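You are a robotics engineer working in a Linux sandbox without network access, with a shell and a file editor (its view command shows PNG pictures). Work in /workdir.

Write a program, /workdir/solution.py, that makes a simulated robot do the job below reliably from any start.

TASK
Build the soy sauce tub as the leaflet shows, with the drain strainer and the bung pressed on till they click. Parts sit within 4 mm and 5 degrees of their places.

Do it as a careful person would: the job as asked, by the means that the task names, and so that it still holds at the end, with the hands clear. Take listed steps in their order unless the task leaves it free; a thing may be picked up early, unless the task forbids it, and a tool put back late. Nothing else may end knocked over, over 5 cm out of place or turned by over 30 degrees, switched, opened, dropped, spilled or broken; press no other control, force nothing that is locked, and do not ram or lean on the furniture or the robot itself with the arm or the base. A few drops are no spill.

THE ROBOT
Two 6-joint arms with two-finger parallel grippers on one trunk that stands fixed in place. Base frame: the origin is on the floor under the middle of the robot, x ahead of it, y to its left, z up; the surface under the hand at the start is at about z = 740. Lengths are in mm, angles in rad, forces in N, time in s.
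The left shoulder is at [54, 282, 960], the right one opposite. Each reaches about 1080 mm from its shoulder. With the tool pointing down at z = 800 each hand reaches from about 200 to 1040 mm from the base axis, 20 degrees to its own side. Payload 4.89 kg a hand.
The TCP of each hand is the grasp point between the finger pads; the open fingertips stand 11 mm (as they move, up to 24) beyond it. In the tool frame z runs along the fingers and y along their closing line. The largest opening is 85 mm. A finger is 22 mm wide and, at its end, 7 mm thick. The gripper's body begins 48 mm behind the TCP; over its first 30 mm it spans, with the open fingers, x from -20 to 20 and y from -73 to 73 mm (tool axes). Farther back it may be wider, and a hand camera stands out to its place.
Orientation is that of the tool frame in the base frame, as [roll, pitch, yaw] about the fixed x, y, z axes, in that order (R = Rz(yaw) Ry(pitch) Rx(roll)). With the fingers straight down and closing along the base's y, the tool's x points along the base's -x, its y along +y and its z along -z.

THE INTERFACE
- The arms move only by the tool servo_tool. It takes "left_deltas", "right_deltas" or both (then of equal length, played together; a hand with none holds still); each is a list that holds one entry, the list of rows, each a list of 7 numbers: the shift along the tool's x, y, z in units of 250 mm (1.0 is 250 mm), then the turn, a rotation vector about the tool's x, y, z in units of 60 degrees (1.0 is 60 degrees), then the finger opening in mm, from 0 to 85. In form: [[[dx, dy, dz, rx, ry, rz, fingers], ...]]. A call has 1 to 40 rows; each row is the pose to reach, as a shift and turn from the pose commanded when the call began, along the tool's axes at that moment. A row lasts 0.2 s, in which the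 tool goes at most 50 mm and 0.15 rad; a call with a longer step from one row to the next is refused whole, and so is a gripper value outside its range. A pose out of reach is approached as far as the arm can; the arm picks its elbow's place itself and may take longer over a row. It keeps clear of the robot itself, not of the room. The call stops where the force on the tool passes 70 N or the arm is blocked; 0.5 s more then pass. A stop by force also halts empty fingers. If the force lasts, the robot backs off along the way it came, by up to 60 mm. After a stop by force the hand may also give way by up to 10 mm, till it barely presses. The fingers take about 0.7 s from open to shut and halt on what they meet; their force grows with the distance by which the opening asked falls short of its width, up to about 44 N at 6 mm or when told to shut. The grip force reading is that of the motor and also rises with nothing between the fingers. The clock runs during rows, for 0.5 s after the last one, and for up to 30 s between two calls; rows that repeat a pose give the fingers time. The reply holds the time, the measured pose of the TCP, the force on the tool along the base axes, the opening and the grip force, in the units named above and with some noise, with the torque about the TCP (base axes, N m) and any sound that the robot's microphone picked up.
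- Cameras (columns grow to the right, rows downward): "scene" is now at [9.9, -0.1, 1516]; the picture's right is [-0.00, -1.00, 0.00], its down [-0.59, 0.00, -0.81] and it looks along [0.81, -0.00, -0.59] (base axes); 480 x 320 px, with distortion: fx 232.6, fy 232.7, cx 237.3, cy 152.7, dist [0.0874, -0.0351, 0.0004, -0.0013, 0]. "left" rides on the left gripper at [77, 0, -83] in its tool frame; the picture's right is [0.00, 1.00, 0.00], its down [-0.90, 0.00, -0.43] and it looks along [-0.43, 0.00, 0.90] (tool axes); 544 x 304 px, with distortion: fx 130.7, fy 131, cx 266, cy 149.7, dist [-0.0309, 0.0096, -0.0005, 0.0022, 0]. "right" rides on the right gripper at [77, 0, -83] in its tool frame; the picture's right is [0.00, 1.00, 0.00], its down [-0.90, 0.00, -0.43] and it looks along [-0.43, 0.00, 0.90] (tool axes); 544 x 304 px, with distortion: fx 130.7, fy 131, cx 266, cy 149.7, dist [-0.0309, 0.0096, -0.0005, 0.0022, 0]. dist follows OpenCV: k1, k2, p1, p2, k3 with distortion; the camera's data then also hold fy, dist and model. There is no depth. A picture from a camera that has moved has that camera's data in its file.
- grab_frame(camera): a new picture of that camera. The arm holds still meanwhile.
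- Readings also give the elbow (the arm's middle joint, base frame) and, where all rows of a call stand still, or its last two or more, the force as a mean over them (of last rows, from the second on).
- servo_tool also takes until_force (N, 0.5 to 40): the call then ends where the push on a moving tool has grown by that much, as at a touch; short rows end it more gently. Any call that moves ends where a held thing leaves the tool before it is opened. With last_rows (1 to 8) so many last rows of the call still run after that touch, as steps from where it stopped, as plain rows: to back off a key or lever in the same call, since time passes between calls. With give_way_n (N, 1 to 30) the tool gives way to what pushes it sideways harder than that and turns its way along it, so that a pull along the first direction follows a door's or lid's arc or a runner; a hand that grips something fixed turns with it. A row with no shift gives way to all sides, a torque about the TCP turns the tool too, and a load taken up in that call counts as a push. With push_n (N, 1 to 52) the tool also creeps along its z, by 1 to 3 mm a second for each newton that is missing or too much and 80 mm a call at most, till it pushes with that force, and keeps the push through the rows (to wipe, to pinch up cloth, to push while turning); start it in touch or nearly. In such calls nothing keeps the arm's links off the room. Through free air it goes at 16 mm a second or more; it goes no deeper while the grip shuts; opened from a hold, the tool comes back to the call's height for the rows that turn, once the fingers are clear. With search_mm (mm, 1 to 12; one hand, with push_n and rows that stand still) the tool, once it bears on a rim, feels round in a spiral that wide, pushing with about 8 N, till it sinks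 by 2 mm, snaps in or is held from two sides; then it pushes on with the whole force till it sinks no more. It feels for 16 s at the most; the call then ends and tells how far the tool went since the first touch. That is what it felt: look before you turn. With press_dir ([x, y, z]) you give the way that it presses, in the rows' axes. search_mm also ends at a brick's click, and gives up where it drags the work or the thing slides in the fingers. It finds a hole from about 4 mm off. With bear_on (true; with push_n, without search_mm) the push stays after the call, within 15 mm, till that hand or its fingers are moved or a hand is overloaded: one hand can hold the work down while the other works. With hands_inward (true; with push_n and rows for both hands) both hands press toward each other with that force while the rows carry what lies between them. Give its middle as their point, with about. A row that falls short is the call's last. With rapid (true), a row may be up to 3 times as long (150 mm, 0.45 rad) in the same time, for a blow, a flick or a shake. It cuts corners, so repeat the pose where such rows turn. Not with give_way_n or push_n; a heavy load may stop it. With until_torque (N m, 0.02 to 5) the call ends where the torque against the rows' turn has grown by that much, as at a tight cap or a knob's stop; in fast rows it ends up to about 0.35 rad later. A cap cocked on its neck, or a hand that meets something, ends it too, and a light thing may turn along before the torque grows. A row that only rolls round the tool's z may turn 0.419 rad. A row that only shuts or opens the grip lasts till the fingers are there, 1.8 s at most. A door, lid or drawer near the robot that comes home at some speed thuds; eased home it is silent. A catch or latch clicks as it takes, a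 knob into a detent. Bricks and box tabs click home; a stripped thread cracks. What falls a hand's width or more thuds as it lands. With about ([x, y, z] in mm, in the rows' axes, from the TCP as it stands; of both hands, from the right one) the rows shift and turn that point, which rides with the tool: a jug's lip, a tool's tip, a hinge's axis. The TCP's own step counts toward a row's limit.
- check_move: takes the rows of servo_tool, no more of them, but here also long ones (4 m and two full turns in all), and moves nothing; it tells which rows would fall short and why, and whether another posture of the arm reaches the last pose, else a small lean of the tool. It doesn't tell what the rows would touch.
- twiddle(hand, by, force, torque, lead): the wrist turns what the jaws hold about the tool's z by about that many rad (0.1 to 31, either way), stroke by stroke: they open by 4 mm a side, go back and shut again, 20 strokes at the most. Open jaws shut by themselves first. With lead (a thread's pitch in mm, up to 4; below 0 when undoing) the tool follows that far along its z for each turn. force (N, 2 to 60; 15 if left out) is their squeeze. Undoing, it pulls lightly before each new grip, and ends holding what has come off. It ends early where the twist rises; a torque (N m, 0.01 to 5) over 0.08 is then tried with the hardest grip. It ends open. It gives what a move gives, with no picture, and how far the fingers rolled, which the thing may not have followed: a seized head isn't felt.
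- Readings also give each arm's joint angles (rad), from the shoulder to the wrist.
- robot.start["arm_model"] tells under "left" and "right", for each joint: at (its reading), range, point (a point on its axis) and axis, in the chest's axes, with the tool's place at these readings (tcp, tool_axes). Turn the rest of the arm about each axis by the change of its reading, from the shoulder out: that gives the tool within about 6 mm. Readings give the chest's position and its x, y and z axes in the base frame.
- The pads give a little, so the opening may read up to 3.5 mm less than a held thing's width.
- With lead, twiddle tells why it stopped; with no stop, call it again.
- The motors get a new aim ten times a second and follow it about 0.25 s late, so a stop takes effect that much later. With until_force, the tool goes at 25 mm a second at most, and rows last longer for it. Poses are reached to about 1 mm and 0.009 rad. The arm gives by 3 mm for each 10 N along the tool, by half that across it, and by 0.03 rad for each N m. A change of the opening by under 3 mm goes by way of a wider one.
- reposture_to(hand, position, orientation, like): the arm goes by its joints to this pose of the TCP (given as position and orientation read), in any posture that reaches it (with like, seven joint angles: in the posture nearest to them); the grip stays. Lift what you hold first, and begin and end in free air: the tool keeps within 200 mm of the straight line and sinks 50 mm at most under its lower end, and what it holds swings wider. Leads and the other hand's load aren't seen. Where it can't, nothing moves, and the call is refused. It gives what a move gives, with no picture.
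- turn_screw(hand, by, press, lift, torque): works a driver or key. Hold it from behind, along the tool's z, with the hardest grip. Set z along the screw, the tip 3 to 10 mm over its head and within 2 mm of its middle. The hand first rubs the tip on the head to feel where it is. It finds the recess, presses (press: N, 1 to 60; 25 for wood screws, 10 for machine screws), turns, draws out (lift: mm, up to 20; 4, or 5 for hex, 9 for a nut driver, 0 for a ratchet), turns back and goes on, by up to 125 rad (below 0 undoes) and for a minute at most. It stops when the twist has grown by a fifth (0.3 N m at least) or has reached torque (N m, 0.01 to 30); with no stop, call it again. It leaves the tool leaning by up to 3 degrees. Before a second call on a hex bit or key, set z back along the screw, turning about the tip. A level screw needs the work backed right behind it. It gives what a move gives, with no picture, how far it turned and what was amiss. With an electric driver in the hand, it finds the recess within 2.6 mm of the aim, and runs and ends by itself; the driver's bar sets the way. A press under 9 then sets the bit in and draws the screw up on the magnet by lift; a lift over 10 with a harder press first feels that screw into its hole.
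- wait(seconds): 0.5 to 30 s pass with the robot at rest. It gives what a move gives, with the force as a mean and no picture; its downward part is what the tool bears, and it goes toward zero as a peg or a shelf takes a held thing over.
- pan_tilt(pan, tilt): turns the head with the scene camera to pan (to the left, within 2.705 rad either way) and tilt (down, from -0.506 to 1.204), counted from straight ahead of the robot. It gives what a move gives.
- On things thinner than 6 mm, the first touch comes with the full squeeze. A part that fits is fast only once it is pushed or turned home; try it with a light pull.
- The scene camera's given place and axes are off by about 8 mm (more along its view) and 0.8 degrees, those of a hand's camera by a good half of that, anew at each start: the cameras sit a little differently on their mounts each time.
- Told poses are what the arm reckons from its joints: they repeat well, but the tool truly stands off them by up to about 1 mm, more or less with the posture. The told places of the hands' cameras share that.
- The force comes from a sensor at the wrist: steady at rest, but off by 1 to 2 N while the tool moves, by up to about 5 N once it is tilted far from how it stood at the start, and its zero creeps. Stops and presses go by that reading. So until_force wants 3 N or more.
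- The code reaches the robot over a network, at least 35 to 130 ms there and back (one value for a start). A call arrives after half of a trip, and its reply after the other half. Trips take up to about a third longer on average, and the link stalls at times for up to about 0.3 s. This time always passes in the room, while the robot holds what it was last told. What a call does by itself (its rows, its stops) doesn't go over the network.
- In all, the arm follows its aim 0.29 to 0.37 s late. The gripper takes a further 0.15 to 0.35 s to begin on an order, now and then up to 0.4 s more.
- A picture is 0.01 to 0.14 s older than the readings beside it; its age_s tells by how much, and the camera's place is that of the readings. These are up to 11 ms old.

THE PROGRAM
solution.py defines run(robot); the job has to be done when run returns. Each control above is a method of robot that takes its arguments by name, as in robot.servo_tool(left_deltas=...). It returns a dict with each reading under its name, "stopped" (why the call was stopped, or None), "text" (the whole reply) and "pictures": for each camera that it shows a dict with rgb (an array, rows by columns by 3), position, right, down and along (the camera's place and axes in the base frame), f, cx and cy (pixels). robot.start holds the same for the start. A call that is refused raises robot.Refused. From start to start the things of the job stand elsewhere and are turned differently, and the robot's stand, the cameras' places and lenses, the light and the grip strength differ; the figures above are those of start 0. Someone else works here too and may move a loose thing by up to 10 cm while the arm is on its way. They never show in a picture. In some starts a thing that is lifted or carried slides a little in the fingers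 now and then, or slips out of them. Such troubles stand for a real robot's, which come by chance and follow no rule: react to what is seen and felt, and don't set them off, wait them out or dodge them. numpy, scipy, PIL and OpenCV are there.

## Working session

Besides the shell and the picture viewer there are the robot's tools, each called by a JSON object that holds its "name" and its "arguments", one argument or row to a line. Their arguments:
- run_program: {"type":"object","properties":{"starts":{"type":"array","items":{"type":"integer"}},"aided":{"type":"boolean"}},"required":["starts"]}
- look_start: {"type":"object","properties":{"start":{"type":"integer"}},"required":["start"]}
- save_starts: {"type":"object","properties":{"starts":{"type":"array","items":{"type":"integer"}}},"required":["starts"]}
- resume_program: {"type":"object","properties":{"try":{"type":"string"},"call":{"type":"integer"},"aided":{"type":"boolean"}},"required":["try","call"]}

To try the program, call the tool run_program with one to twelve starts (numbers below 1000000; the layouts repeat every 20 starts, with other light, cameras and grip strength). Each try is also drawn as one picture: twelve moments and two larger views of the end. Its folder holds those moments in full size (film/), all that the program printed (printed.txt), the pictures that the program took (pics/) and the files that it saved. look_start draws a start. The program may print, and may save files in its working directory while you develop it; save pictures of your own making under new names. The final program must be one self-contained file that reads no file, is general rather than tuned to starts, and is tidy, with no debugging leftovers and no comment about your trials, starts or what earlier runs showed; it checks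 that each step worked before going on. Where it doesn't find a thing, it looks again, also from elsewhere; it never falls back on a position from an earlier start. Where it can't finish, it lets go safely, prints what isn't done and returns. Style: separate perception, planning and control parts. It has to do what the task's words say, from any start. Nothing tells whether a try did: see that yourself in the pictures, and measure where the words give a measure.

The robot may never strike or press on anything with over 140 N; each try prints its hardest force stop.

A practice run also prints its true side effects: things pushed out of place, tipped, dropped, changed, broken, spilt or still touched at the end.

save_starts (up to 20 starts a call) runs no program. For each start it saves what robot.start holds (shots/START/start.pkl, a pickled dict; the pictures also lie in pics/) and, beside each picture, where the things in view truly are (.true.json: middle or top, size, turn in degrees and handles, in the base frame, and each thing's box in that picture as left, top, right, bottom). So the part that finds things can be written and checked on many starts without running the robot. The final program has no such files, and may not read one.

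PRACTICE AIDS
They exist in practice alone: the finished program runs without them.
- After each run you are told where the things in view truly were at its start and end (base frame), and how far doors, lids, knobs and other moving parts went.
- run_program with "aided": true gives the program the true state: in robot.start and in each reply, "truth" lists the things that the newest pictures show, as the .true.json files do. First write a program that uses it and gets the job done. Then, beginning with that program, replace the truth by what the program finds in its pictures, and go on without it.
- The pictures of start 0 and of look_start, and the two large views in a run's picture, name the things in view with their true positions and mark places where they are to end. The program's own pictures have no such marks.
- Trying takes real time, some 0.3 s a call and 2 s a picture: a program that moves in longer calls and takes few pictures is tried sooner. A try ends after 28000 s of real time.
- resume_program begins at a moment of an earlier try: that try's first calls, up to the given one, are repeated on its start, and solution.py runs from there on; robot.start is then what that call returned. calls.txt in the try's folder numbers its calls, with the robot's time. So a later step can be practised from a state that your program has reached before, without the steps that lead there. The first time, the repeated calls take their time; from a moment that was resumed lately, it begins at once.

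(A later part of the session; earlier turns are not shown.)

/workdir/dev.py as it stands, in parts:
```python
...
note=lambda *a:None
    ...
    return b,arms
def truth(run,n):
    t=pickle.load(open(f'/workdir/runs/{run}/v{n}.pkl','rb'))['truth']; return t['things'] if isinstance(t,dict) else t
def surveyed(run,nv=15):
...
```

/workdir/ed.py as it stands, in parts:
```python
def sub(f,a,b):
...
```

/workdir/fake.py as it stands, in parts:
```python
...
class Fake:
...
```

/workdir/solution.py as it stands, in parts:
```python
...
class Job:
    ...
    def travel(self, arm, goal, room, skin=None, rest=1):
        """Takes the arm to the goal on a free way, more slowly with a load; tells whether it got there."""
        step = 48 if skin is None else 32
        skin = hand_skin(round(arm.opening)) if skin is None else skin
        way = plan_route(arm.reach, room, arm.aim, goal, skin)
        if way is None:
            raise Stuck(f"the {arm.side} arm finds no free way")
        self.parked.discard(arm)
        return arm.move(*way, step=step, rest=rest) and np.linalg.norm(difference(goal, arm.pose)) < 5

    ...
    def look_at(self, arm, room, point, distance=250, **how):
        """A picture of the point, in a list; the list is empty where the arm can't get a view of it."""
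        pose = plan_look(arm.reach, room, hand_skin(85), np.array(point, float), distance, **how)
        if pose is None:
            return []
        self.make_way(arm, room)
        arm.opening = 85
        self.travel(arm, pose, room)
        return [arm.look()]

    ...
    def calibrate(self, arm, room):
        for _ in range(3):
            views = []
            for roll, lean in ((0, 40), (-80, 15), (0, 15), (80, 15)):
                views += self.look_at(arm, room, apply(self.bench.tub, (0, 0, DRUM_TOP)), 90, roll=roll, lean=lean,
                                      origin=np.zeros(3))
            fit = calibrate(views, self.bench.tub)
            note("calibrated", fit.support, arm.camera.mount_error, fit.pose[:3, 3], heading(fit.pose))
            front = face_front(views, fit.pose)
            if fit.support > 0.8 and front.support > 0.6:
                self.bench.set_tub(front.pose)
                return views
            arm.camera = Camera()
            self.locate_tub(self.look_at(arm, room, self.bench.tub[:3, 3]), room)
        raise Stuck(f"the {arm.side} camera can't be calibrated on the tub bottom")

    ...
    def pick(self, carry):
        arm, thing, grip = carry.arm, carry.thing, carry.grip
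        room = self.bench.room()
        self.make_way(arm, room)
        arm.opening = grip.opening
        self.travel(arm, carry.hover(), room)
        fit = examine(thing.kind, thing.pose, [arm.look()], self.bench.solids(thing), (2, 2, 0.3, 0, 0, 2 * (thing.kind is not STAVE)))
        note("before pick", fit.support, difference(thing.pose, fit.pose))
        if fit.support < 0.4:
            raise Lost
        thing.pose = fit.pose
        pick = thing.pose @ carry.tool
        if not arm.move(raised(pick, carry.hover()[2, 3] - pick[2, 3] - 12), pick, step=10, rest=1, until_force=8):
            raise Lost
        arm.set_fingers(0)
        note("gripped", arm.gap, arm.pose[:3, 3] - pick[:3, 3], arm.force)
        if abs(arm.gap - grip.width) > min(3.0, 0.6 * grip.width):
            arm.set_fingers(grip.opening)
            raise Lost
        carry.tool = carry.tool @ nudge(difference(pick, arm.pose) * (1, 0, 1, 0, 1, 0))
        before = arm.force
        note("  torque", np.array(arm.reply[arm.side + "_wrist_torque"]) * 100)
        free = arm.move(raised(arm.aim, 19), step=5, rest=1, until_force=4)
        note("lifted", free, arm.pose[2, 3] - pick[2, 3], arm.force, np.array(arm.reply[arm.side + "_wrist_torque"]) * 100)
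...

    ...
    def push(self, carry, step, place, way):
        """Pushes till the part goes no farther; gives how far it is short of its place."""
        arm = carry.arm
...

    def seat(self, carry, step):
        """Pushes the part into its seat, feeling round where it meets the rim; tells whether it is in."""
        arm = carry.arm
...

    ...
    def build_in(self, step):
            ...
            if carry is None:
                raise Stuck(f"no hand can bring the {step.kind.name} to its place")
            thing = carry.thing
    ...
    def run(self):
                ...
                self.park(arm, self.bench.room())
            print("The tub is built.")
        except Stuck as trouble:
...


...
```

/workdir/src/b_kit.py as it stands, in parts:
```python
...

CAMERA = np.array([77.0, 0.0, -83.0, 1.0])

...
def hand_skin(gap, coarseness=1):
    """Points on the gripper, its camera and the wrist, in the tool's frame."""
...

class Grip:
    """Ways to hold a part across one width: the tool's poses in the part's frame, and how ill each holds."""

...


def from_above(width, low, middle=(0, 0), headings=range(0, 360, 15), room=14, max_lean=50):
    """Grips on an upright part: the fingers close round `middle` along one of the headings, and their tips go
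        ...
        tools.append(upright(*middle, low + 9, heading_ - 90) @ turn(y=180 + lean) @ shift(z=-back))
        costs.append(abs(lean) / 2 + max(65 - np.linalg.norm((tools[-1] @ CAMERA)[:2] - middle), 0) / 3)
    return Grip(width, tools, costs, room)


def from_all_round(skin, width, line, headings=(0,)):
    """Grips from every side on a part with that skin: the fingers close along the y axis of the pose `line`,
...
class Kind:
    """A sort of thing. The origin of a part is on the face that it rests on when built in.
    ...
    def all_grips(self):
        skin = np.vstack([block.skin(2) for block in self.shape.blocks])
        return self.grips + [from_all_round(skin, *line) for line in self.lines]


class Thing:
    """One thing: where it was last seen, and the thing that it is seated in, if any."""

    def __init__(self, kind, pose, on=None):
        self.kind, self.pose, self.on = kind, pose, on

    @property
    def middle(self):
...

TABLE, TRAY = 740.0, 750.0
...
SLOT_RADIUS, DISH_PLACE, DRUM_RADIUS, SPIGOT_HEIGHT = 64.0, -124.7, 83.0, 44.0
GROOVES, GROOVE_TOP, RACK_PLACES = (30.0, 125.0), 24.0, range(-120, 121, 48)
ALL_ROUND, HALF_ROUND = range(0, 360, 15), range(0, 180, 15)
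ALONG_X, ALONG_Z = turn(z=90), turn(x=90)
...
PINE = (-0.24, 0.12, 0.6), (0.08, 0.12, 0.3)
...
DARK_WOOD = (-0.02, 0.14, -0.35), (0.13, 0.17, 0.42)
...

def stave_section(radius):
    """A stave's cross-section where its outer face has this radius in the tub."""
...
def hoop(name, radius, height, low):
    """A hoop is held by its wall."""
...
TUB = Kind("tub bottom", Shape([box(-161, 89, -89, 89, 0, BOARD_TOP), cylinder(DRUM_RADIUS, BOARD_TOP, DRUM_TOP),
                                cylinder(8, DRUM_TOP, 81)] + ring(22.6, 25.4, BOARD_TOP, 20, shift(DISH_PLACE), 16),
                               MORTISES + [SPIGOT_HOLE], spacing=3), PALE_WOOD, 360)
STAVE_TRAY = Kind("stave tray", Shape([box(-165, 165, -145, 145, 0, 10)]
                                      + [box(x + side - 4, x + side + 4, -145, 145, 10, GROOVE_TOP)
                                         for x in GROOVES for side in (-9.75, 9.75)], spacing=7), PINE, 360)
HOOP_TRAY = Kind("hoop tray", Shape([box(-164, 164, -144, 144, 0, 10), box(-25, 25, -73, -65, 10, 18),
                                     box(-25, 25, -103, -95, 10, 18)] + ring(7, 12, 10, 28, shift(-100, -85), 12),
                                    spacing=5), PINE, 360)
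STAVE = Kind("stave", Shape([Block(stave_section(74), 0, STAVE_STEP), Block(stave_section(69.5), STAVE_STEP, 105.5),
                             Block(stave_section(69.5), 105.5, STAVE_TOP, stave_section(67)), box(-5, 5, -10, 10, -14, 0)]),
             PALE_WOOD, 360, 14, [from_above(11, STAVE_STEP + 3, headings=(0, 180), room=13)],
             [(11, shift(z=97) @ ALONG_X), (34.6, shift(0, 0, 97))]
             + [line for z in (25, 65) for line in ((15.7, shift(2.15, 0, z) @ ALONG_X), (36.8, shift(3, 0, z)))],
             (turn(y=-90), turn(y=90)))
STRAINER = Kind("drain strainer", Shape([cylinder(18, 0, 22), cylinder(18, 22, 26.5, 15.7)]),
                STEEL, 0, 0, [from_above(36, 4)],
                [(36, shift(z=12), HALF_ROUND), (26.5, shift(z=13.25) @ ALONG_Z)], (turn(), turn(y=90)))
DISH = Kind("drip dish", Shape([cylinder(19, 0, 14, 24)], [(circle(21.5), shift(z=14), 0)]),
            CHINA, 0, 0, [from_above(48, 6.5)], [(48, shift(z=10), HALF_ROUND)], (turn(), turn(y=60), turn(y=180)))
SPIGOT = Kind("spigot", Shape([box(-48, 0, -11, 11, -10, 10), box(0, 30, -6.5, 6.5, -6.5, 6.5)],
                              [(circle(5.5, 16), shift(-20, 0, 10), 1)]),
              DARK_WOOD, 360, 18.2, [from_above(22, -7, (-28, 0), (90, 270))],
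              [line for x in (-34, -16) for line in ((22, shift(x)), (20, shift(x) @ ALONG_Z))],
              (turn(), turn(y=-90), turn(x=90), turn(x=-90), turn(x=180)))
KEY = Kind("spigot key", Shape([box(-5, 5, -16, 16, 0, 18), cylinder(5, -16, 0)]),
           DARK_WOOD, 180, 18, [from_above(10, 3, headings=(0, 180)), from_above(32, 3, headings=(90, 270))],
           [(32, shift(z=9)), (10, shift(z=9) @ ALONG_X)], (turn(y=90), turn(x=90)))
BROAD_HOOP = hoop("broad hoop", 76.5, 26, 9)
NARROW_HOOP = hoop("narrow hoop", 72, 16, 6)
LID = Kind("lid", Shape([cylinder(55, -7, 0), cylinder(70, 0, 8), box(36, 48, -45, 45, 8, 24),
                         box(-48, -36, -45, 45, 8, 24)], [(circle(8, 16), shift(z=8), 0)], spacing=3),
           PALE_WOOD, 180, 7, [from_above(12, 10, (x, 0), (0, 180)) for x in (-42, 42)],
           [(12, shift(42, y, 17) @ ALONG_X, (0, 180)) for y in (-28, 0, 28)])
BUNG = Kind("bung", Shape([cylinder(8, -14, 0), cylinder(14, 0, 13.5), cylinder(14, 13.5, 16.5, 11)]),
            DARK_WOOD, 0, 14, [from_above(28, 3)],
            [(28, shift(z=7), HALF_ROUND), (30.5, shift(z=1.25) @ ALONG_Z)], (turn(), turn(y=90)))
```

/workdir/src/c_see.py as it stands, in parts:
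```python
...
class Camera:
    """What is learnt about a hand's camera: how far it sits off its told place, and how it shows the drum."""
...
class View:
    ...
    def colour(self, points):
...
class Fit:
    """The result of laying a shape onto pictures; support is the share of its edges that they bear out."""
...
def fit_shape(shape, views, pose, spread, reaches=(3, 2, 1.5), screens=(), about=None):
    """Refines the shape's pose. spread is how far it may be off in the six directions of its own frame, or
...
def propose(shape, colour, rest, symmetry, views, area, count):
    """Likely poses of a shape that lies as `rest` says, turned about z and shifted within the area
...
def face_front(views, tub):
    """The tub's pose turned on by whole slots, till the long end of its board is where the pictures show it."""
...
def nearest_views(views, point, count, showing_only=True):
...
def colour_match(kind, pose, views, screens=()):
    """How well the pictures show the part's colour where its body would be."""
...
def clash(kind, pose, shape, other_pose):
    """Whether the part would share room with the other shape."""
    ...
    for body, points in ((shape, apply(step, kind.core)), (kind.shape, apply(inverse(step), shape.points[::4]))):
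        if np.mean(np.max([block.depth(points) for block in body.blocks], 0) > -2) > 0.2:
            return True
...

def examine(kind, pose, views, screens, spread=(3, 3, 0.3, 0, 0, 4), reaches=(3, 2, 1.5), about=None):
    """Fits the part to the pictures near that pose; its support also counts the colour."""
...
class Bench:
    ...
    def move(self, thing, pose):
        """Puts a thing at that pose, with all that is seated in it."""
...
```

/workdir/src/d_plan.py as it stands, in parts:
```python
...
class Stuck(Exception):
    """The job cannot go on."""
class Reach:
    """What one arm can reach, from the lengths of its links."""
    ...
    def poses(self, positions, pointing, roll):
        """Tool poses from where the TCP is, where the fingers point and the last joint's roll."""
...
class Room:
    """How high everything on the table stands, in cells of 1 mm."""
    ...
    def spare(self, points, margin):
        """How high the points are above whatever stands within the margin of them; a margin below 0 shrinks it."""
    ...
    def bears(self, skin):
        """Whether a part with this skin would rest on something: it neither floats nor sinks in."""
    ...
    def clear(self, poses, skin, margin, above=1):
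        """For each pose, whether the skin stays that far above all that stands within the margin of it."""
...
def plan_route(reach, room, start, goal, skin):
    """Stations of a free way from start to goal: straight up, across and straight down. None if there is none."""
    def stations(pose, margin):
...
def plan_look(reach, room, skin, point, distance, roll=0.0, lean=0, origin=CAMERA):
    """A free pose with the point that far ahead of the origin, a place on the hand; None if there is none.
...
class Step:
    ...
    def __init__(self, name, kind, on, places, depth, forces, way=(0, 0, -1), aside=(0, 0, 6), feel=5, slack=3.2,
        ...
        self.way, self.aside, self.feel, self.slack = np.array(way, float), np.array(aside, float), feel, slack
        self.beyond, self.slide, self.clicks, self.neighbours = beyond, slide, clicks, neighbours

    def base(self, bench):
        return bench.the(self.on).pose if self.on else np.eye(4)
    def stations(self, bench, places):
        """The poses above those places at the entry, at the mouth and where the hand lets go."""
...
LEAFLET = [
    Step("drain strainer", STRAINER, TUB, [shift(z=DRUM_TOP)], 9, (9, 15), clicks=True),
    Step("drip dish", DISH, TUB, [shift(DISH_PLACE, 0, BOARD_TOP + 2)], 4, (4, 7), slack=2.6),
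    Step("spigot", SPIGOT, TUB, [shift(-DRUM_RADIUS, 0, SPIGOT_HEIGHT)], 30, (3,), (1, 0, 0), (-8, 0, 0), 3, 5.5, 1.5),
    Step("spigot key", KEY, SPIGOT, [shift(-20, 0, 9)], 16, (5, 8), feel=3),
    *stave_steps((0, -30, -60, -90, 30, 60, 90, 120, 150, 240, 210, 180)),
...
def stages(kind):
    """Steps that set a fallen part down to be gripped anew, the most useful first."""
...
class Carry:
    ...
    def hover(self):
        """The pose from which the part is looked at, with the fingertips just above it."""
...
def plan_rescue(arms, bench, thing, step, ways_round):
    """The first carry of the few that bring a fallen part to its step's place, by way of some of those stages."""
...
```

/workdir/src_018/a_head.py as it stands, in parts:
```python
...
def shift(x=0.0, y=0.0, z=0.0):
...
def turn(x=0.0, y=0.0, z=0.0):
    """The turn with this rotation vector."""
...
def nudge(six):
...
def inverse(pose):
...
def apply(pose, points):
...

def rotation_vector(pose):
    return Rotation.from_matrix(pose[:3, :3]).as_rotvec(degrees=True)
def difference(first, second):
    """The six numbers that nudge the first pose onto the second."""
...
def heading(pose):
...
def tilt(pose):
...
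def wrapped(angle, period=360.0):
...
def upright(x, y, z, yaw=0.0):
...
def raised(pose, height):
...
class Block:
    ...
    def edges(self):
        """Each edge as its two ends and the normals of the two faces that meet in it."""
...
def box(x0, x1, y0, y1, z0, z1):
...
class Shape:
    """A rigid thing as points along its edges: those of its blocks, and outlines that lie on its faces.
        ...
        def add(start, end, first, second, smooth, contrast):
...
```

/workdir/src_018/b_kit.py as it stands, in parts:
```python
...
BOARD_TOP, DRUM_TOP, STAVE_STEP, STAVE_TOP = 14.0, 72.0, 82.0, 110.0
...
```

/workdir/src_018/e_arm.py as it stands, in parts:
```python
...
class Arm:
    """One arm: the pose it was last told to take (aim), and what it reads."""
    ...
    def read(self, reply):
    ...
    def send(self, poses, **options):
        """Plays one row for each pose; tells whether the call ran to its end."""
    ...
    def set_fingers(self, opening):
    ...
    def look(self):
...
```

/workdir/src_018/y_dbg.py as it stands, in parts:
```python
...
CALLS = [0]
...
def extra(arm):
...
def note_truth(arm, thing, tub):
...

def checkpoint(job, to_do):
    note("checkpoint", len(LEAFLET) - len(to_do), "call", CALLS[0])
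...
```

```bash
cd /workdir; python3 - <<'EOF'
from ed import sub
sub('a_head.py','''def rotation_vector(pose):''','''def apply_all(poses, points):
    return points @ poses[:, :3, :3].transpose(0, 2, 1) + poses[:, None, :3, 3]


def rotation_vector(pose):''')
sub('b_kit.py','''        costs.append(abs(lean) / 2 + max(65''','''        costs.append(max(65''')
sub('b_kit.py','''        return self.grips + [from_all_round(skin, *line) for line in self.lines]
''','''        return self.grips + [from_all_round(skin, *line) for line in self.lines]

    def is_alike(self, pose, other, distance=4.0, angle=5.0):
        """Whether two poses of the part are that near each other, as far as its symmetry lets one tell."""
        step = inverse(other) @ pose
        spin = abs(wrapped(heading(step), self.symmetry)) if self.symmetry else 0
        return np.linalg.norm(apply(step, self.middle) - self.middle) < distance and max(tilt(step), spin) < angle
''')
sub('b_kit.py','''NARROW_HOOP = hoop("narrow hoop", 72, 16, 6)
''','''NARROW_HOOP = hoop("narrow hoop", 72, 16, 6)
HOOPS = BROAD_HOOP, NARROW_HOOP
''')
sub('b_kit.py','''class Grip:''','''def droop(middle, angle, swivel=0.0):
    """In the tool's frame: the turn about the pads of a hoop, with its middle there, that hangs from its wall."""
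    return PADS @ turn(np.sign(middle[1]) * angle, swivel) @ inverse(PADS)


class Grip:''')
sub('b_kit.py','''CAMERA = np.array([77.0, 0.0, -83.0, 1.0])''','''CAMERA, PADS = np.array([77.0, 0.0, -83.0, 1.0]), shift(z=14)''')
sub('b_kit.py','''            DARK_WOOD, 0, 14, [from_above(28, 3)],
            [(28, shift(z=7), HALF_ROUND), (30.5, shift(z=1.25) @ ALONG_Z)], (turn(), turn(y=90)))''','''            DARK_WOOD, 0, 14, [from_above(28, 3)],
            [(28, shift(z=7), HALF_ROUND), (30.5, shift(z=1.25) @ ALONG_Z)], (turn(), turn(y=90)))
PARTS = {LID: 1, BROAD_HOOP: 1, NARROW_HOOP: 1, DISH: 1, BUNG: 1, SPIGOT: 1, STRAINER: 1, KEY: 1, STAVE: 12}''')
sub('b_kit.py','''STAVE_TRAY = Kind("stave tray", Shape([box(-165, 165, -145, 145, 0, 10)]
                                      + [box''','''BOARD = Shape([box(-165, 165, -145, 145, 0, 10)], spacing=7)
STAVE_TRAY = Kind("stave tray", Shape(BOARD.blocks
                                      + [box''')

s=open('src/c_see.py').read()
a=s.index('def examine(kind'); 
s=s[:a]+'''def examine(kind, pose, views, screens, spread=(3, 3, 0.3, 0, 0, 4), reaches=(3, 2, 1.5)):
    """Fits the part to the pictures near that pose; its support also counts the colour. spread is about the
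    part's middle, along level axes that share its heading."""
    about = upright(*apply(pose, kind.middle), heading(pose))
    fit = fit_shape(kind.shape, views, pose, spread, reaches, screens, about)
    fit.support *= min(1.0, colour_match(kind, fit.pose, views, screens) / 0.6)
    return fit


def examine_held(kind, pose, view, screens, doubt):
    """Fits a part that should be at that pose in the fingers, but may have slid, swivelled or drooped there.
    doubt is 1 for a part that was taken from where it was laid out, more for others."""
    pads, hangs, in_hand = view.tool @ PADS, kind in HOOPS, inverse(view.tool) @ pose
    spread = np.array([doubt, 0.3, 0.7 * doubt, 3 if hangs else 0.4, 0.6 * doubt, 0.5])
    best = fit_shape(kind.shape, [view], pose, spread, screens=screens, about=pads)
    note("in hand", best.support, difference(pose, best.pose))
    if hangs:
        guesses = [(0, angle, swivel) for angle in (3, 6, 10, 14, 19, 25) for swivel in (0, -5, 5)]
    else:
        guesses = [(sag, 0, swivel) for sag in (0, 4, 8, 13) for swivel in (0, -4, 4, -9, 9) if best.support < 0.65]
    bar = best.support + (0.03 if hangs else 0.12)
    for sag, angle, swivel in guesses:
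        slid = raised(view.tool @ droop(in_hand[:3, 3], angle, swivel) @ in_hand, -sag)
        fit = fit_shape(kind.shape, [view], slid, (2.5, 0.6, 2.5, 3 if hangs else 1, 3, 1), screens=screens, about=pads)
        if fit.support > bar:
            best, bar = fit, fit.support
    if guesses:
        note("SLID?", best.support, difference(pose, best.pose))
    return best


class Bench:
    """What is known of the things on the table."""

    AREA = (580, 990, -640, 520)
    SURE = 0.5

    def __init__(self):
        self.things = []

    def the(self, kind):
        return next((thing for thing in self.things if thing.kind is kind), None)

    def loose(self, kind):
        return [thing for thing in self.things if thing.kind is kind and thing.step is None]

    def missing(self):
        return [kind for kind, count in PARTS.items() if sum(thing.kind is kind for thing in self.things) < count]

    def solids(self, without=None):
        return [(thing.kind.shape, thing.pose) for thing in self.things if thing is not without]

    def room(self, without=None):
        return Room(self.solids(without))

    def put(self, kind, pose):
        """Notes the tub or a tray at that pose, with all that is seated in it."""
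        fixture = self.the(kind)
        if fixture is None:
            self.things.append(Thing(kind, pose))
            return
        for thing in self.things:
            if thing.on is kind:
                thing.pose = pose @ inverse(fixture.pose) @ thing.pose
        fixture.pose = pose

    def check(self, kind, views):
        """Refines the pose of the tub or a tray as these pictures' arm reckons it; tells whether they show it."""
        fixture = self.the(kind)
        level = upright(*fixture.pose[:2, 3], TABLE, heading(fixture.pose))
        for spread, reaches in (((2, 2, 1, 0.2, 0.2, 0.8), (3, 2, 1.5)), ((8, 8, 1, 0.2, 0.2, 3), (8, 5, 3, 1.5))):
            fit = fit_shape(kind.shape, views, level, spread, reaches, self.solids(fixture))
            note(kind.name[:3], fit.support, difference(level, fit.pose))
            if fit.support >= self.SURE:
                self.put(kind, fit.pose)
                return True
        return False

    def find_tub(self, views):
        """The best fit of the tub bottom, with room for the errors of a camera that isn't calibrated."""
        fits = [fit_shape(TUB.shape, nearest_views(views, pose[:3, 3], 1), pose, (20, 20, 20, 2, 2, 8), (6, 3, 1.5))
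                for _, pose in propose(TUB.shape, TUB.colour, shift(z=TABLE), 360, views, self.AREA, 3)]
        best = max(fits, key=lambda fit: fit.support)
        return Fit(face_front(nearest_views(views, best.pose[:3, 3], 1), best.pose).pose, best.support)

    def find_tray(self, kind, views):
        """The best fit of a tray. The stave tray is taken to be full, as far as that hides its edges."""
        fits = []
        for _, found in propose(BOARD, PINE, shift(z=TABLE), 180, views, self.AREA, 5):
            near = nearest_views(views, found[:3, 3] + (0, 0, 300), 4, False)
            for pose in (found, found @ turn(z=180)):
                screens = self.solids(self.the(kind)) + [(STAVE.shape, place) for place in rack_places(pose)
                                                         if kind is STAVE_TRAY]
                fits.append(fit_shape(kind.shape, near, pose, (5, 5, 1, 0, 0, 2), (4, 2.5, 1.5), screens))
        note("tray", np.array([fit.support for fit in fits]) * 100)
        return max(fits, key=lambda fit: fit.support)

    def stock_rack(self, views):
        """Adds the staves that the pictures show at the evenly spaced places in the grooves."""
        staves = [Thing(STAVE, pose, STAVE_TRAY) for pose in rack_places(self.the(STAVE_TRAY).pose)
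                  if not any(clash(STAVE, pose, STAVE.shape, stave.pose) for stave in self.loose(STAVE))]
        self.things += staves
        for stave in staves:
            fit = examine(STAVE, stave.pose, nearest_views(views, stave.middle, 4), self.solids(stave),
                          (0.5, 2, 0.5, 0, 0, 0))
            note("rack", fit.support, difference(stave.pose, fit.pose))
            if fit.support < 0.4:
                self.things.remove(stave)
            elif abs(difference(stave.pose, fit.pose)[1]) > 3:
                stave.pose = fit.pose

    def find(self, kind, views, area=AREA):
        """The best fit of a part that stands as it is laid out, on a tray or the table, and isn't known yet."""
        solids, room, fits = self.solids(), self.room(), [Fit(None, 0.0)]
        for level in (TRAY, TABLE):
            for _, pose in propose(kind.shape, kind.colour, raised(kind.laid_out, level), kind.symmetry, views, area, 6):
                near = nearest_views(views, apply(pose, kind.middle), 6)
                if colour_match(kind, pose, near, solids) > 0.3 and not any(clash(kind, pose, *solid) for solid in solids):
                    fit = examine(kind, pose, near[:3], solids)
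                    if room.bears(apply(fit.pose, kind.skin)):
                        fits.append(fit)
        return max(fits, key=lambda fit: fit.support)
'''
s=s.replace("for block in body.blocks], 0) > -2) > 0.2","for block in body.blocks], 0) > -1) > 0.2")
open('src/c_see.py','w').write(s)
sub('b_kit.py','''def stave_section(radius):''','''def rack_places(tray):
    """Where the staves are laid out in the grooves of their tray."""
    return [tray @ shift(x, y, GROOVE_TOP) for x in GROOVES for y in range(-120, 121, 48)]


def stave_section(radius):''')
sub('b_kit.py','GROOVES, GROOVE_TOP, RACK_PLACES = (30.0, 125.0), 24.0, range(-120, 121, 48)','GROOVES, GROOVE_TOP = (30.0, 125.0), 24.0')
sub('b_kit.py','''    """One thing: where it was last seen, and the thing that it is seated in, if any."""

    def __init__(self, kind, pose, on=None):
        self.kind, self.pose, self.on = kind, pose, on
''','''    """One thing: where it was last seen, the kind of thing that it is seated in and the step that built it in."""

    def __init__(self, kind, pose, on=None):
        self.kind, self.pose, self.on, self.step = kind, pose, on, None
''')
EOF
cat > /tmp/t.py <<'EOF'
exec(open('/workdir/dev.py').read())
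LOG=[]; note=lambda *a:LOG.append(a)
for st in (1,3,6,7,8,9,10,11):
    t=time.time(); b,V=surveyed(f'018_start{st}'); LOG.clear(); out=[]
    for k in (STAVE_TRAY,HOOP_TRAY):
        f=b.find_tray(k,V); b.put(k,f.pose); out+=['%s %s %.1f'%(np.sort(LOG[-1][1])[::-1][:3].round(),f.pose[:3,3].round(1),heading(f.pose))]
    b.stock_rack(V); R=np.array([np.r_[l[1],l[2][:3]] for l in LOG if l[0]=='rack'])
    print(st,*out,'\n   rack min sup %.2f'%R[:,0].min(),'mean',R[:,1:].mean(0),'max',np.abs(R[:,1:]).max(0),end=' ')
    for k in (LID,BROAD_HOOP,NARROW_HOOP,DISH,BUNG,SPIGOT,STRAINER,KEY):
        f=b.find(k,V); print(k.name[:3],'%.2f'%f.support,end=' ')
        if f.pose is not None: b.things.append(Thing(k,f.pose))
    print('%.0fs'%(time.time()-t))
EOF
python3 /tmp/t.py
```

```text
1 [84. 57. 54.] [788.8 234.5 739.5] -0.0 [80. 69. 66.] [ 788.  -325.2  740.4] -0.1 
   rack min sup 0.74 mean [-0.23  0.48  1.85] max [0.55 1.27 2.3 ] lid 0.69 bro 0.65 nar 0.71 dri 0.72 bun 0.86 spi 0.82 dra 0.73 spi 0.76 17s
3 [82. 54. 52.] [787.4 235.6 739.5] -0.1 [71. 60. 59.] [ 786.4 -325.7  739.9] -0.1 
   rack min sup 0.65 mean [-0.04 -0.05  1.78] max [0.32 0.33 2.18] lid 0.73 bro 0.72 nar 0.74 dri 0.82 bun 0.85 spi 0.84 dra 0.74 spi 0.78 18s
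6 [86. 53. 52.] [787.8 234.9 740.5] 0.0 [75. 60. 59.] [ 787.9 -323.9  739.9] -0.6 
   rack min sup 0.59 mean [-0.19  0.11  1.62] max [0.59 0.99 2.19] lid 0.72 bro 0.67 nar 0.66 dri 0.74 bun 0.87 spi 0.81 dra 0.80 spi 0.65 19s
7 [76. 57. 51.] [787.9 235.1 739.9] 0.1 [70. 66. 65.] [ 788.  -325.6  740.6] -0.1 
   rack min sup 0.61 mean [-0.33  0.18  1.52] max [0.82 1.21 2.58] lid 0.68 bro 0.67 nar 0.71 dri 0.81 bun 0.85 spi 0.82 dra 0.71 spi 0.81 18s
8 [82. 63. 56.] [787.4 229.1 739.5] 1.7 [80. 69. 66.] [ 787.5 -325.5  741. ] 0.0 
   rack min sup 0.66 mean [-0.28  0.19  1.67] max [0.53 0.95 2.51] lid 0.71 bro 0.68 nar 0.67 dri 0.84 bun 0.89 spi 0.84 dra 0.66 spi 0.85 18s
9 [81. 56. 53.] [788.1 234.8 740.1] -0.0 [73. 60. 57.] [ 788.2 -325.9  740.3] -0.3 
   rack min sup 0.58 mean [-0.24  0.03  1.63] max [0.69 1.07 1.95] lid 0.65 bro 0.62 nar 0.63 dri 0.70 bun 0.76 spi 0.81 dra 0.66 spi 0.67 17s
10 [85. 64. 61.] [788.  235.6 739. ] -0.0 [76. 68. 66.] [ 786.8 -325.1  740.4] -0.2 
   rack min sup 0.69 mean [-0.22  0.06  1.97] max [0.68 0.61 2.27] lid 0.71 bro 0.63 nar 0.72 dri 0.82 bun 0.89 spi 0.89 dra 0.72 spi 0.85 17s
11 [71. 55. 48.] [787.1 235.3 740.2] -0.0 [77. 66. 61.] [ 786.6 -325.4  740.7] 0.0 
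   rack min sup 0.73 mean [-0.12 -0.17  1.96] max [0.29 0.63 2.41] lid 0.67 bro 0.65 nar 0.68 dri 0.75 bun 0.74 spi 0.79 dra 0.69 spi 0.72 14s
```

```bash
cd /workdir; python3 - <<'EOF'
from ed import sub
s=open('src/c_see.py').read()
a=s.index('    def find_tray('); b=s.index('    def stock_rack(')
s=s[:a]+'''    def find_tray(self, kind, views):
        """The best fit of a tray that faces the robot. The stave tray's edges are taken to be hidden by a full rack."""
        fits, others = [Fit(None, 0.0)], self.solids(self.the(kind))
        for _, found in propose(BOARD, PINE, shift(z=TABLE), 180, views, self.AREA, 5):
            pose = upright(*found[:3, 3], wrapped(heading(found), 180))
            if not any(shape in (STAVE_TRAY.shape, HOOP_TRAY.shape) and np.linalg.norm(other[:3, 3] - pose[:3, 3]) < 250
                       for shape, other in others):
                staves = [(STAVE.shape, place) for place in rack_places(pose) if kind is STAVE_TRAY]
                fits.append(fit_shape(kind.shape, nearest_views(views, pose[:3, 3] + (0, 0, 300), 4, False), pose,
                                      (5, 5, 1, 0, 0, 2), (4, 2.5, 1.5), others + staves))
        note("tray", np.array([fit.support for fit in fits]) * 100)
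        return max(fits, key=lambda fit: fit.support)

'''+s[b:]
open('src/c_see.py','w').write(s)
EOF
cat > src/f_job.py <<'EOF'


# ======================================================================================================
# The job
# ======================================================================================================

class Lost(Exception):
    """Something is not where it was thought to be; the argument is the point round which to look."""


class Job:
    VIEWS = {"right": ((700, -350), (870, -350), (740, -40)), "left": ((700, 300), (870, 330), (870, 150), (700, 130))}
    MORE_VIEWS = ((620, -200), (780, -520), (920, -200), (620, 0), (780, 240), (620, 420), (920, 440), (940, 60))

    def __init__(self, robot):
        self.sounds, self.bench = [], Bench()
        self.arms = [Arm(robot, side, self.sounds) for side in ("right", "left")]
        self.parked = set()

    # Getting about ------------------------------------------------------------------------------------

    def travel(self, arm, goal, room, skin=None, rest=1):
        """Takes the arm to the goal on a free way, more slowly with a load; tells whether it got there."""
        step = 48 if skin is None else 32
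        skin = hand_skin(round(arm.opening)) if skin is None else skin
        way = plan_route(arm.reach, room, arm.aim, goal, skin)
        if way is None:
            raise Stuck(f"the {arm.side} arm finds no free way")
        self.parked.discard(arm)
        sabotage(self, arm, way, step)
        return arm.move(*way, step=step, rest=rest) and np.linalg.norm(difference(goal, arm.pose)) < 5

    def park(self, arm, room):
        if arm not in self.parked:
            self.travel(arm, shift(500, 480 * arm.reach.sign, 1020) @ turn(y=180), room, rest=0)
            self.parked.add(arm)

    def make_way(self, arm, room):
        for other in self.arms:
            if other is not arm:
                self.park(other, room)

    def look_at(self, arm, room, point, distance=250, **how):
        """A picture of the point, in a list; the list is empty where the arm can't get a view of it."""
        pose = plan_look(arm.reach, room, hand_skin(85), np.array(point, float), distance, **how)
        if pose is None:
            return []
        self.make_way(arm, room)
        arm.opening = 85
        self.travel(arm, pose, room)
        return [arm.look()]

    def arm_near(self, point):
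        return self.arms[int(point[1] > 0)]

    # Finding things -----------------------------------------------------------------------------------

    def survey(self):
        """Finds the tub, calibrates both cameras on it and finds the trays and the parts."""
        high, views = Room([], TRAY + 130), []
        for arm in self.arms:
            for point in self.VIEWS[arm.side]:
                views += self.look_at(arm, high, (*point, TRAY))
            if self.bench.the(TUB) is None:
                self.locate(TUB, views[-1:], high)
            views += self.calibrate(arm, high)
        for kind in (STAVE_TRAY, HOOP_TRAY):
            self.locate(kind, views, high)
        for point in self.MORE_VIEWS:
            self.bench.stock_rack(views)
            for kind in self.bench.missing():
                fit = self.bench.find(kind, views)
                note("found", kind.name, fit.support)
                if fit.support >= Bench.SURE:
                    self.bench.things.append(Thing(kind, fit.pose))
            if not self.bench.missing():
                return
            views += self.look_at(self.arm_near(point), high, (*point, TRAY))

    def locate(self, kind, views, room):
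        """Finds the tub or a tray in these pictures, or else in new ones."""
        for point in ((760, -120), (760, 80), (900, -120), (900, 80), (780, -330), (780, 260), None):
            fit = self.bench.find_tub(views[-1:]) if kind is TUB else self.bench.find_tray(kind, views)
            note("located", kind.name, fit.support)
            if fit.support >= Bench.SURE:
                return self.bench.put(kind, fit.pose)
            if point:
                views = views + self.look_at(self.arm_near(point), room, (*point, TRAY))
        raise Stuck(f"the {kind.name} is nowhere to be seen")

    def calibrate(self, arm, room):
        for _ in range(3):
            tub, views = self.bench.the(TUB).pose, []
            for roll, lean in ((0, 40), (-80, 15), (0, 15), (80, 15)):
                views += self.look_at(arm, room, apply(tub, (0, 0, DRUM_TOP)), 90, roll=roll, lean=lean, origin=np.zeros(3))
            fit = calibrate(views, tub)
            note("calibrated", fit.support, arm.camera.mount_error, fit.pose[:3, 3], heading(fit.pose))
            front = face_front(views, fit.pose)
            if fit.support > 0.8 and front.support > 0.6:
                self.bench.put(TUB, front.pose)
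                return views
            arm.camera = Camera()
            self.locate(TUB, self.look_at(arm, room, tub[:3, 3]), room)
        raise Stuck(f"the {arm.side} camera can't be calibrated on the tub bottom")

    def take_stock(self, near):
        """Looks round the point, then over the whole table, till every part is accounted for."""
        room, views = Room(self.bench.solids(), TRAY + 40), []
        x, y = near[:2]
        rounds = [[(x - 50, y - 45), (x + 20, y + 45)], [(x - 110, y + 70), (x + 70, y - 70)],
                  self.VIEWS["left"], self.VIEWS["right"], self.MORE_VIEWS[:4], self.MORE_VIEWS[4:]]
        for points in rounds:
            for point in points:
                arm = self.arm_near(near if points in rounds[:2] else point)
                views += self.look_at(arm, room, (*point, TRAY), 270)
            self.bench.stock_rack(views)
            for kind in self.bench.missing():
                fit = self.bench.find(kind, views)
                if fit.support >= Bench.SURE:
                    self.bench.things.append(Thing(kind, fit.pose))
            if not self.bench.missing():
                return
        raise Stuck(f"a {self.bench.missing()[0].name} is nowhere to be seen")

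    # Handling one part --------------------------------------------------------------------------------

    def lose(self, thing):
        self.bench.things.remove(thing)
        raise Lost(thing.middle)

    def aim_at(self, carry):
        """Takes the hand over the part and sees from there whether it still lies as it did."""
        arm, thing, room = carry.arm, carry.thing, self.bench.room()
        self.make_way(arm, room)
        arm.opening = carry.grip.opening
        self.travel(arm, carry.hover(), room)
        racked, askew = thing.on is STAVE_TRAY, tilt(thing.pose) > 3
        fit = examine(thing.kind, thing.pose, [arm.look()], self.bench.solids(thing),
                      (2, 2, 0.3, askew, askew, 0 if racked else 2))
        off = difference(thing.pose, fit.pose)
        note("before pick", fit.support, off)
        if fit.support < 0.4:
            self.lose(thing)
        thing.pose = thing.pose @ shift(off[0]) if racked and abs(off[1]) < 4 else fit.pose

    def pick(self, carry):
        """Grips the part and lifts it a little, unless it is held back."""
        arm, thing, grip = carry.arm, carry.thing, carry.grip
        pick = thing.pose @ carry.tool
        if arm.move(raised(pick, carry.hover()[2, 3] - pick[2, 3] - 12), pick, step=10, rest=1, until_force=8):
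            arm.set_fingers(0)
            note("gripped", arm.gap, arm.pose[:3, 3] - pick[:3, 3], arm.force)
            if max(grip.width - 3.5, grip.width / 2) < arm.gap < grip.width + 3.5:
                carry.tool = carry.tool @ nudge(difference(pick, arm.pose) * (1, 0, 1, 0, 1, 0))
                free = arm.move(raised(arm.aim, 19), step=5, rest=1, until_force=4)
                note("lifted", free, arm.pose[2, 3] - pick[2, 3], arm.force)
                self.check_hold(carry)
                if free:
                    return
                arm.move(raised(arm.aim, pick[2, 3] - arm.pose[2, 3]), step=5, rest=1, until_force=8)
            arm.set_fingers(grip.opening)
        arm.move(raised(arm.aim, carry.hover()[2, 3] - pick[2, 3]), step=15)
        self.lose(thing)

    def check_hold(self, carry):
        arm = carry.arm
        if arm.gap < 0.4 * carry.grip.width or "left the tool" in (arm.reply["stopped"] or ""):
            carry.thing.pose = arm.pose @ inverse(carry.tool)
            note("DROPPED", carry.thing.pose[:3, 3], extra(arm))
            drop_views(self, carry)
            self.lose(carry.thing)

    def carry_to(self, carry, goal):
        arrived = self.travel(carry.arm, goal, self.bench.room(carry.thing), carry.skin())
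        self.check_hold(carry)
        return arrived

    def measure(self, carry):
        """Sees how the part sits in the hand and where its seat is; tells whether the seat was seen."""
        arm, thing, step = carry.arm, carry.thing, carry.step
        view, expected = arm.look(), arm.pose @ inverse(carry.tool)
        laid_out = carry.grip in thing.kind.grips
        fit = examine_held(thing.kind, expected, view, self.bench.solids(thing), 1 if laid_out else 3)
        slid = np.linalg.norm(difference(expected, fit.pose)[:3]) > 4.5
        known = laid_out and thing.kind in (STRAINER, KEY) and not slid
        thing.pose, thing.on = expected if known or fit.support < 0.5 else fit.pose, None
        carry.tool = inverse(thing.pose) @ arm.pose
        return step.on is None or self.bench.check(step.fixture, [view])

    def bring(self, carry):
        """Carries the part to its entry and sets it straight there; tells whether it got there."""
        if not self.carry_to(carry, carry.stations(self.bench)[0]):
            return False
        for _ in range(3):
            if not self.measure(carry):
                return False
            entry = carry.stations(self.bench)[0]
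            if np.abs(difference(carry.arm.aim, entry)).max() < 5:
                break
            carry.arm.move(entry, step=10, rest=1, until_force=6)
            self.check_hold(carry)
        return True

    def push(self, carry, end, way):
        """Pushes till the part goes no farther; gives how far it is short of its place."""
        arm, step = carry.arm, carry.step
        short = (end[:3, 3] - arm.pose[:3, 3]) @ way
        for count, force in enumerate(step.forces + step.forces[-1:]):
            arm.move(shift(*way * (short + step.beyond)) @ arm.aim, step=4, rest=1, until_force=force)
            self.check_hold(carry)
            before, short = short, (end[:3, 3] - arm.pose[:3, 3]) @ way
            note("push", force, short, arm.pose[:3, 3] - end[:3, 3], arm.force)
            if short < 0.7 or count + 1 >= len(step.forces) and (before - short < 0.4 or short > step.depth - 2):
                break
        return short

    def seat(self, carry):
        """Pushes the part into its seat, feeling round where it meets the rim; tells whether it is in."""
        arm, step = carry.arm, carry.step
        for width in (4, 6, 8, 8):
            (_, mouth, end), way = carry.stations(self.bench), step.base(self.bench)[:3, :3] @ step.way
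            arm.move(mouth, step=8, rest=1, until_force=6)
            note("mouth", width, arm.pose[:3, 3] - mouth[:3, 3], arm.force)
            self.check_hold(carry)
            short = self.push(carry, end, way)
            if short > step.slack and step.feel:
                arm.send([arm.aim] * 2, push_n=step.feel, search_mm=width, press_dir=(way @ arm.aim[:3, :3]).tolist())
                note("SEARCH", arm.pose[:3, 3] - end[:3, 3], arm.force, extra(arm))
                short = self.push(carry, end, way)
            if short <= step.slack:
                return True
            arm.move(shift(*way * min(short - step.depth - 9, -5)) @ arm.aim, step=8, rest=1)
            self.check_hold(carry)
            self.measure(carry)
        return False

    def let_go(self, carry):
        arm, thing = carry.arm, carry.thing
        thing.pose = arm.pose @ inverse(carry.tool)
        arm.set_fingers(carry.grip.release)
        arm.move(carry.hover(), step=15, rest=1)

    def put_back(self, carry, pose):
        """Sets the part down where it was taken from."""
        self.carry_to(carry, raised(pose @ carry.tool, 19))
        carry.arm.move(raised(pose @ carry.tool, -3), step=4, rest=1, until_force=5)
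        self.let_go(carry)

    def confirm(self, carry):
        """Sees whether the part sits on its place, with the hand off it."""
        thing, step = carry.thing, carry.step
        view = carry.arm.look()
        self.bench.check(step.fixture, [view])
        thing.pose, thing.on = step.base(self.bench) @ carry.place, step.fixture
        spread = (2, 0.5, 0.5, 1, 1, 1) if thing.kind is SPIGOT else (1, 1, 1, 1, 1, 1)
        fit = fit_shape(thing.kind.shape, [view], thing.pose, spread, screens=self.bench.solids(thing))
        note("after", fit.support, difference(thing.pose, fit.pose))
        note_truth(carry.arm, thing, self.bench.the(TUB).pose)
        if fit.support < 0.45 or not thing.kind.is_alike(thing.pose, fit.pose):
            self.lose(thing)
        if thing.kind is SPIGOT:
            thing.pose = thing.pose @ shift(*difference(thing.pose, fit.pose)[:2])
        thing.step = step if step in LEAFLET else None

    def carry_out(self, carry):
        thing, step = carry.thing, carry.step
        note("==", step.name, carry.arm.side, thing.pose[:2, 3], 180 - tilt(carry.tool), carry.arm.reply["time_s"])
        self.aim_at(carry)
        origin = thing.pose
        self.pick(carry)
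        if not (self.bring(carry) and self.seat(carry)):
            self.put_back(carry, origin)
            raise Lost(carry.stations(self.bench)[2][:3, 3])
        self.let_go(carry)
        if step.on:
            self.confirm(carry)

    # The whole ----------------------------------------------------------------------------------------

    def to_do(self):
        return [step for step in LEAFLET if not any(thing.step is step for thing in self.bench.things)]

    def build(self):
        """Does the leaflet's steps in their order, and takes stock whenever something is amiss."""
        for _ in range(3 * len(LEAFLET)):
            if not self.to_do():
                return
            checkpoint(self)
            step, *later = self.to_do()
            try:
                carry = plan_step(self.arms, self.bench, step, [other for other in later if other.kind is step.kind])
                if carry is None:
                    raise Stuck(f"no hand can bring the {step.kind.name} to its place")
                self.carry_out(carry)
            except Lost as lost:
                self.take_stock(*lost.args)
        raise Stuck("too much went wrong")

    def run(self):
        try:
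            if not restore(self):
                self.survey()
            self.build()
            for arm in self.arms:
                self.park(arm, self.bench.room())
            print("The tub is built.")
        except Stuck as trouble:
            print(f"Stopped: {trouble}. Not done: {', '.join(step.name for step in self.to_do())}.")
EOF
python3 - <<'EOF'
import sys; sys.path.insert(0,'/workdir')
from ed import sub
sub('d_plan.py','''        self.beyond, self.slide, self.clicks, self.neighbours = beyond, slide, clicks, neighbours
''','''        self.beyond, self.slide, self.clicks, self.neighbours = beyond, slide, clicks, neighbours
        self.fixture = TUB if on in PARTS else on
''')
s=open('/workdir/src/y_dbg.py').read()
a=s.index('def checkpoint(')
s=s[:a]+'''CHECKS = itertools.count()


def checkpoint(job):
    number = next(CHECKS)
    note("checkpoint", number, "call", CALLS[0])
    name = lambda kind: kind and kind.name
    state = dict(calls=CALLS[0], sounds=list(job.sounds),
                 things=[(t.kind.name, t.pose, name(t.on), t.step and LEAFLET.index(t.step)) for t in job.bench.things],
                 arms=[(a.aim, a.opening, vars(a.camera), a in job.parked) for a in job.arms])
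    pickle.dump(state, open(f"cp{number}.pkl", "wb"))


KINDS = {kind.name: kind for kind in (TUB, STAVE_TRAY, HOOP_TRAY, *PARTS)}


def load_things(state):
    things = []
    for name, pose, on, step in state["things"]:
        things.append(Thing(KINDS[name], pose, KINDS.get(on)))
        things[-1].step = None if step is None else LEAFLET[step]
    return things


def restore(job):
    if job.arms[0].robot.start["time_s"] < 1:
        return False
    state = pickle.load(open(open("/workdir/resume.txt").read().strip(), "rb"))
    job.bench.things, CALLS[0] = load_things(state), state["calls"]
    for arm, (aim, opening, camera, parked) in zip(job.arms, state["arms"]):
        arm.aim, arm.opening = aim, opening
        vars(arm.camera).update(camera)
        if parked:
            job.parked.add(arm)
    return True


def drop_views(job, carry):
    pass


def sabotage(job, arm, way, step):
    pass
'''
open('/workdir/src/y_dbg.py','w').write(s)
s=open('/workdir/dev.py').read()
a=s.index('KINDS={'); b=s.index('def truth(')
s=s[:a]+'''def loadcp(run,k):
    st=pickle.load(open(f'/workdir/runs/{run}/cp{k}.pkl','rb')); b=Bench(); b.things=load_things(st)
    class A: pass
    arms=[]
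    for side,(aim,op,cam,pk) in zip(('right','left'),st['arms']):
        a=A(); a.side=side; a.aim=aim; a.opening=op; a.reach=Reach(side); a.camera=Camera(); vars(a.camera).update(cam); arms.append(a)
    return b,arms
'''+s[b:]
open('/workdir/dev.py','w').write(s)
EOF
cat > sim.py <<'EOF'
"""planning check with a kinematic robot and true positions"""
import os,sys,time,json; sys.path.insert(0,'/workdir'); from fake import Fake
import glob
for f in sorted(glob.glob('/workdir/src/[a-z]_*.py')): exec(compile(open(f).read(),f,'exec'))
LOG=[]
note=lambda *a:LOG.append(a); keep_view=checkpoint=note_truth=sabotage=lambda *a:None; fit_shape=lambda s,v,p,*a,**k:Fit(p,1)
examine=lambda k,p,*a:Fit(p,1); examine_held=examine; Bench.check=lambda *a:True; Arm.look=lambda s:None
_pc=plan_step
def plan_step(*a):
    global CUR,SLOW; t=time.time(); CUR=_pc(*a); SLOW=max(SLOW,time.time()-t); return CUR
_sf=Arm.set_fingers
def sf(s,o): _sf(s,o); s.gap=max(o,CUR.grip.width)
Arm.set_fingers=sf; Job.check_hold=lambda *a:None
_seat=Job.seat
def seat(s,c):
    r=_seat(s,c); c.arm.move(c.stations(s.bench)[2]); return r
Job.seat=seat
def oracle(st):
    t=json.load(open(f'/workdir/shots/{st}/pics/000_scene.true.json'))['things'][0]
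    tub=upright(*t['centre'][:2],740,t['yaw']+90)@shift(36); tray=upright(788,235,740)
    T=[Thing(TUB,tub),Thing(STAVE_TRAY,tray),Thing(HOOP_TRAY,upright(788,-325,740)),Thing(STRAINER,upright(903.7,-413.3,750)),Thing(DISH,upright(738,135,750)),Thing(SPIGOT,upright(788.3,-381.3,768.2,90)),Thing(KEY,upright(688,-410,768)),
       Thing(BROAD_HOOP,upright(871,-263,750)),Thing(NARROW_HOOP,upright(701,-263,750)),Thing(LID,upright(698.6,294.8,757)),Thing(BUNG,upright(663,165,764))]
    return T+[Thing(STAVE,p,STAVE_TRAY) for p in rack_places(tray)]
if __name__=='__main__':
  for st in map(int,sys.argv[1:]):
    T=oracle(st); tub=T[0].pose
    def survey(s): s.bench.things=T
    Job.survey=survey; r=Fake(st); LOG.clear(); SLOW=0; t0=time.process_time(); run(r)
    print(st,tub[:2,3],'%.0f'%heading(tub),'sim %.0f cpu %.0f slowest %.1f'%(r.t,time.process_time()-t0,SLOW),' '.join('%s%.0f'%(l[2][0],l[4])+('(%d%d)'%(l[3][0]>860,round((l[3][1]-115)/48)) if 'stave' in l[1] else '') for l in LOG if l[0]=='=='))
EOF
python3 sim.py 0 1
```

```text
The tub is built.
0 [871.6 -30.4] 9 sim 446 cpu 9 slowest 0.6 r10 l0 r0 r0 l50(05) r35(00) r40(01) l40(02) l30(11) l25(12) l30(10) l35(13) l0(14) l30(04) l15(03) l10(15) r0 r0 l20 l20
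The tub is built.
1 [845.  -22.3] -2 sim 442 cpu 8 slowest 0.6 r5 l0 r0 r0 l50(05) r30(00) r40(01) l30(04) l30(11) l25(12) l30(10) l0(13) l0(14) l30(03) l5(02) l0(15) r0 r0 l15 l15
```

```bash
cd /workdir; cat > resc.py <<'EOF'
"""rescue planning on made-up fallen poses"""
import sys; args=sys.argv[1:]; __name__='x'; exec(open('/workdir/sim.py').read())
rng=np.random.default_rng(int(args[0]))
class A: pass
def arms_():
    out=[]
    for side in ('right','left'):
        a=A(); a.side=side; a.reach=Reach(side); a.aim=shift(500,480*a.reach.sign,1020)@turn(y=180); out.append(a)
    return out
def state(st,k):
    b=Bench(); b.things=oracle(st)
    for i,step in enumerate(LEAFLET[:k]):
        later=[s for s in LEAFLET[i+1:] if s.kind is step.kind]
        t=b.loose(step.kind)[0] if step.kind is not STAVE else min(b.loose(STAVE),key=lambda t:t.pose[1,3]+t.pose[0,3]/3)
        t.pose,t.step,t.on=step.base(b)@step.places[0],step,TUB
    return b
R={'stave':[turn(y=-90),turn(y=90),turn(x=105)],'drain strainer':[turn(y=90),turn(y=180)],'drip dish':[turn(y=180)],'spigot':[turn(x=90),turn(x=180),turn(y=-90),turn()],'spigot key':[turn(y=90),turn(x=90),turn(x=180)],
   'bung':[turn(y=90),turn(y=180)],'lid':[turn(),turn(y=10)],'broad hoop':[turn(y=12)],'narrow hoop':[turn(y=20)]}
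for name in args[2:] or R:
    ks=[i for i,s in enumerate(LEAFLET) if s.kind.name==name]
    for ri,rest in enumerate(R[name]):
        res=[]; slow=0
        for n in range(int(args[1])):
            k=rng.choice(ks); step=LEAFLET[k]; b=state(rng.integers(20),k); arms=arms_()
            t=b.loose(step.kind)[0] if step.kind is not STAVE else min(b.loose(STAVE),key=lambda t:t.pose[1,3]+t.pose[0,3]/3)
            room=b.room(t); t.on=None
            while True:
                p=upright(rng.uniform(650,920),rng.uniform(-300,250),0,rng.uniform(0,360))@rest@shift(*-t.kind.middle)
                sp=room.spare(apply(p,t.kind.skin),2); p=raised(p,-sp.min()); g=room.spare(apply(p,t.kind.skin),2)-apply(p,t.kind.skin)[:,2]
                if np.ptp(g)<1 and -g.max()<760 or t.kind in HOOPS+(LID,) and np.ptp(g)<20 and -g.max()<760: break
            t.pose=p; hops=''
            for hop in range(5):
                t0=time.time(); c=plan_rescue(arms,b,t,step,stages(step.kind)); slow=max(slow,time.time()-t0)
                if c is None: hops+='X(%d,%d)'%tuple(t.middle[:2]); break
                hops+='.' if c.step is step else 'g' if c.step.on else 't'
                if c.step is step: break
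                t.pose=c.step.base(b)@c.place
            res.append(hops)
        print(name,ri,' '.join(res),'slow %.1f'%slow,flush=True)
EOF
timeout 570 python3 resc.py 0 6
```

```text
stave 0 g. tg. tg. g. X(868,199) g. slow 1.3
stave 1 g. tg. g. tg. . . slow 1.4
stave 2 g. X(654,-64) g. g. g. g. slow 4.2
drain strainer 0 . . X(872,234) . . . slow 0.6
drain strainer 1 t. t. t. t. t. t. slow 7.3
drip dish 0 X(742,10) X(860,-258) X(884,-226) X(772,209) X(679,10) X(729,173) slow 4.0
spigot 0 tt. ttt. tt. tt. t. tt. slow 1.6
spigot 1 tt. tt. tt. tt. tt. tt. slow 1.7
spigot 2 t. t. . tt. t. t. slow 1.4
spigot 3 X(885,71) X(698,184) . X(862,37) . . slow 0.5
spigot key 0 t. . . . t. . slow 0.4
spigot key 1 t. . t. . t. . slow 0.5
spigot key 2 X(880,105) t. X(864,146) t. t. t. slow 0.7
bung 0 . t. . . t. t. slow 2.0
bung 1 t. t. t. t. t. t. slow 4.9
lid 0 . . . . . . slow 0.8
lid 1 . . . . . . slow 0.5
broad hoop 0 . . . . . . slow 0.8
narrow hoop 0 . . . . . . slow 1.2
```

```bash
cd /workdir; python3 - <<'EOF'
exec(open('dev.py').read())
import glob
n=max(int(f.split('/v')[-1][:-4]) for f in glob.glob('runs/018_start8/v*.pkl'))
for k in range(n,n-12,-1):
    T=[t for t in truth('018_start8',k) if t['name']=='bung']
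    if T: print(k,T[0]); break
print([t for t in truth('018_start8',4) if 'stave' in t['name']][:1])
print([t for t in truth('018_start8',0) if 'spigot' == t['name']][:1])
EOF
ls runs/018_start8 | grep -v "^v\|^cp"; tail -5 runs/018_start8/printed.txt; ls runs
```

```text
[{'name': 'stave', 'centre': [817.0, 350.0, 812.0], 'size': [37.0, 16.0, 124.0], 'yaw': -88.0, 'tilt': 0, 'foot_top_z': [750.0, 874.0]}]
[]
calls.txt
film
film.png
log.txt
pics
printed.txt
solution.py
Stopped: no hand can bring the bung to its place. Not done: bung.
002_start0
003_start0
004_start2
005_start2
006_start2
007_start2
008_start2
009_start2
010_start2
011_start0
011_start12
011_start4
011_start5
012_start0
012_start12
012_start2
014_start12
014_start13
014_start2
014_start20
015_start12
015_start13
015_start2
015_start20
016_start12
016_start13
016_start2
016_start20
017_start2
018_start1
018_start10
018_start11
018_start3
018_start6
018_start7
018_start8
018_start9
```

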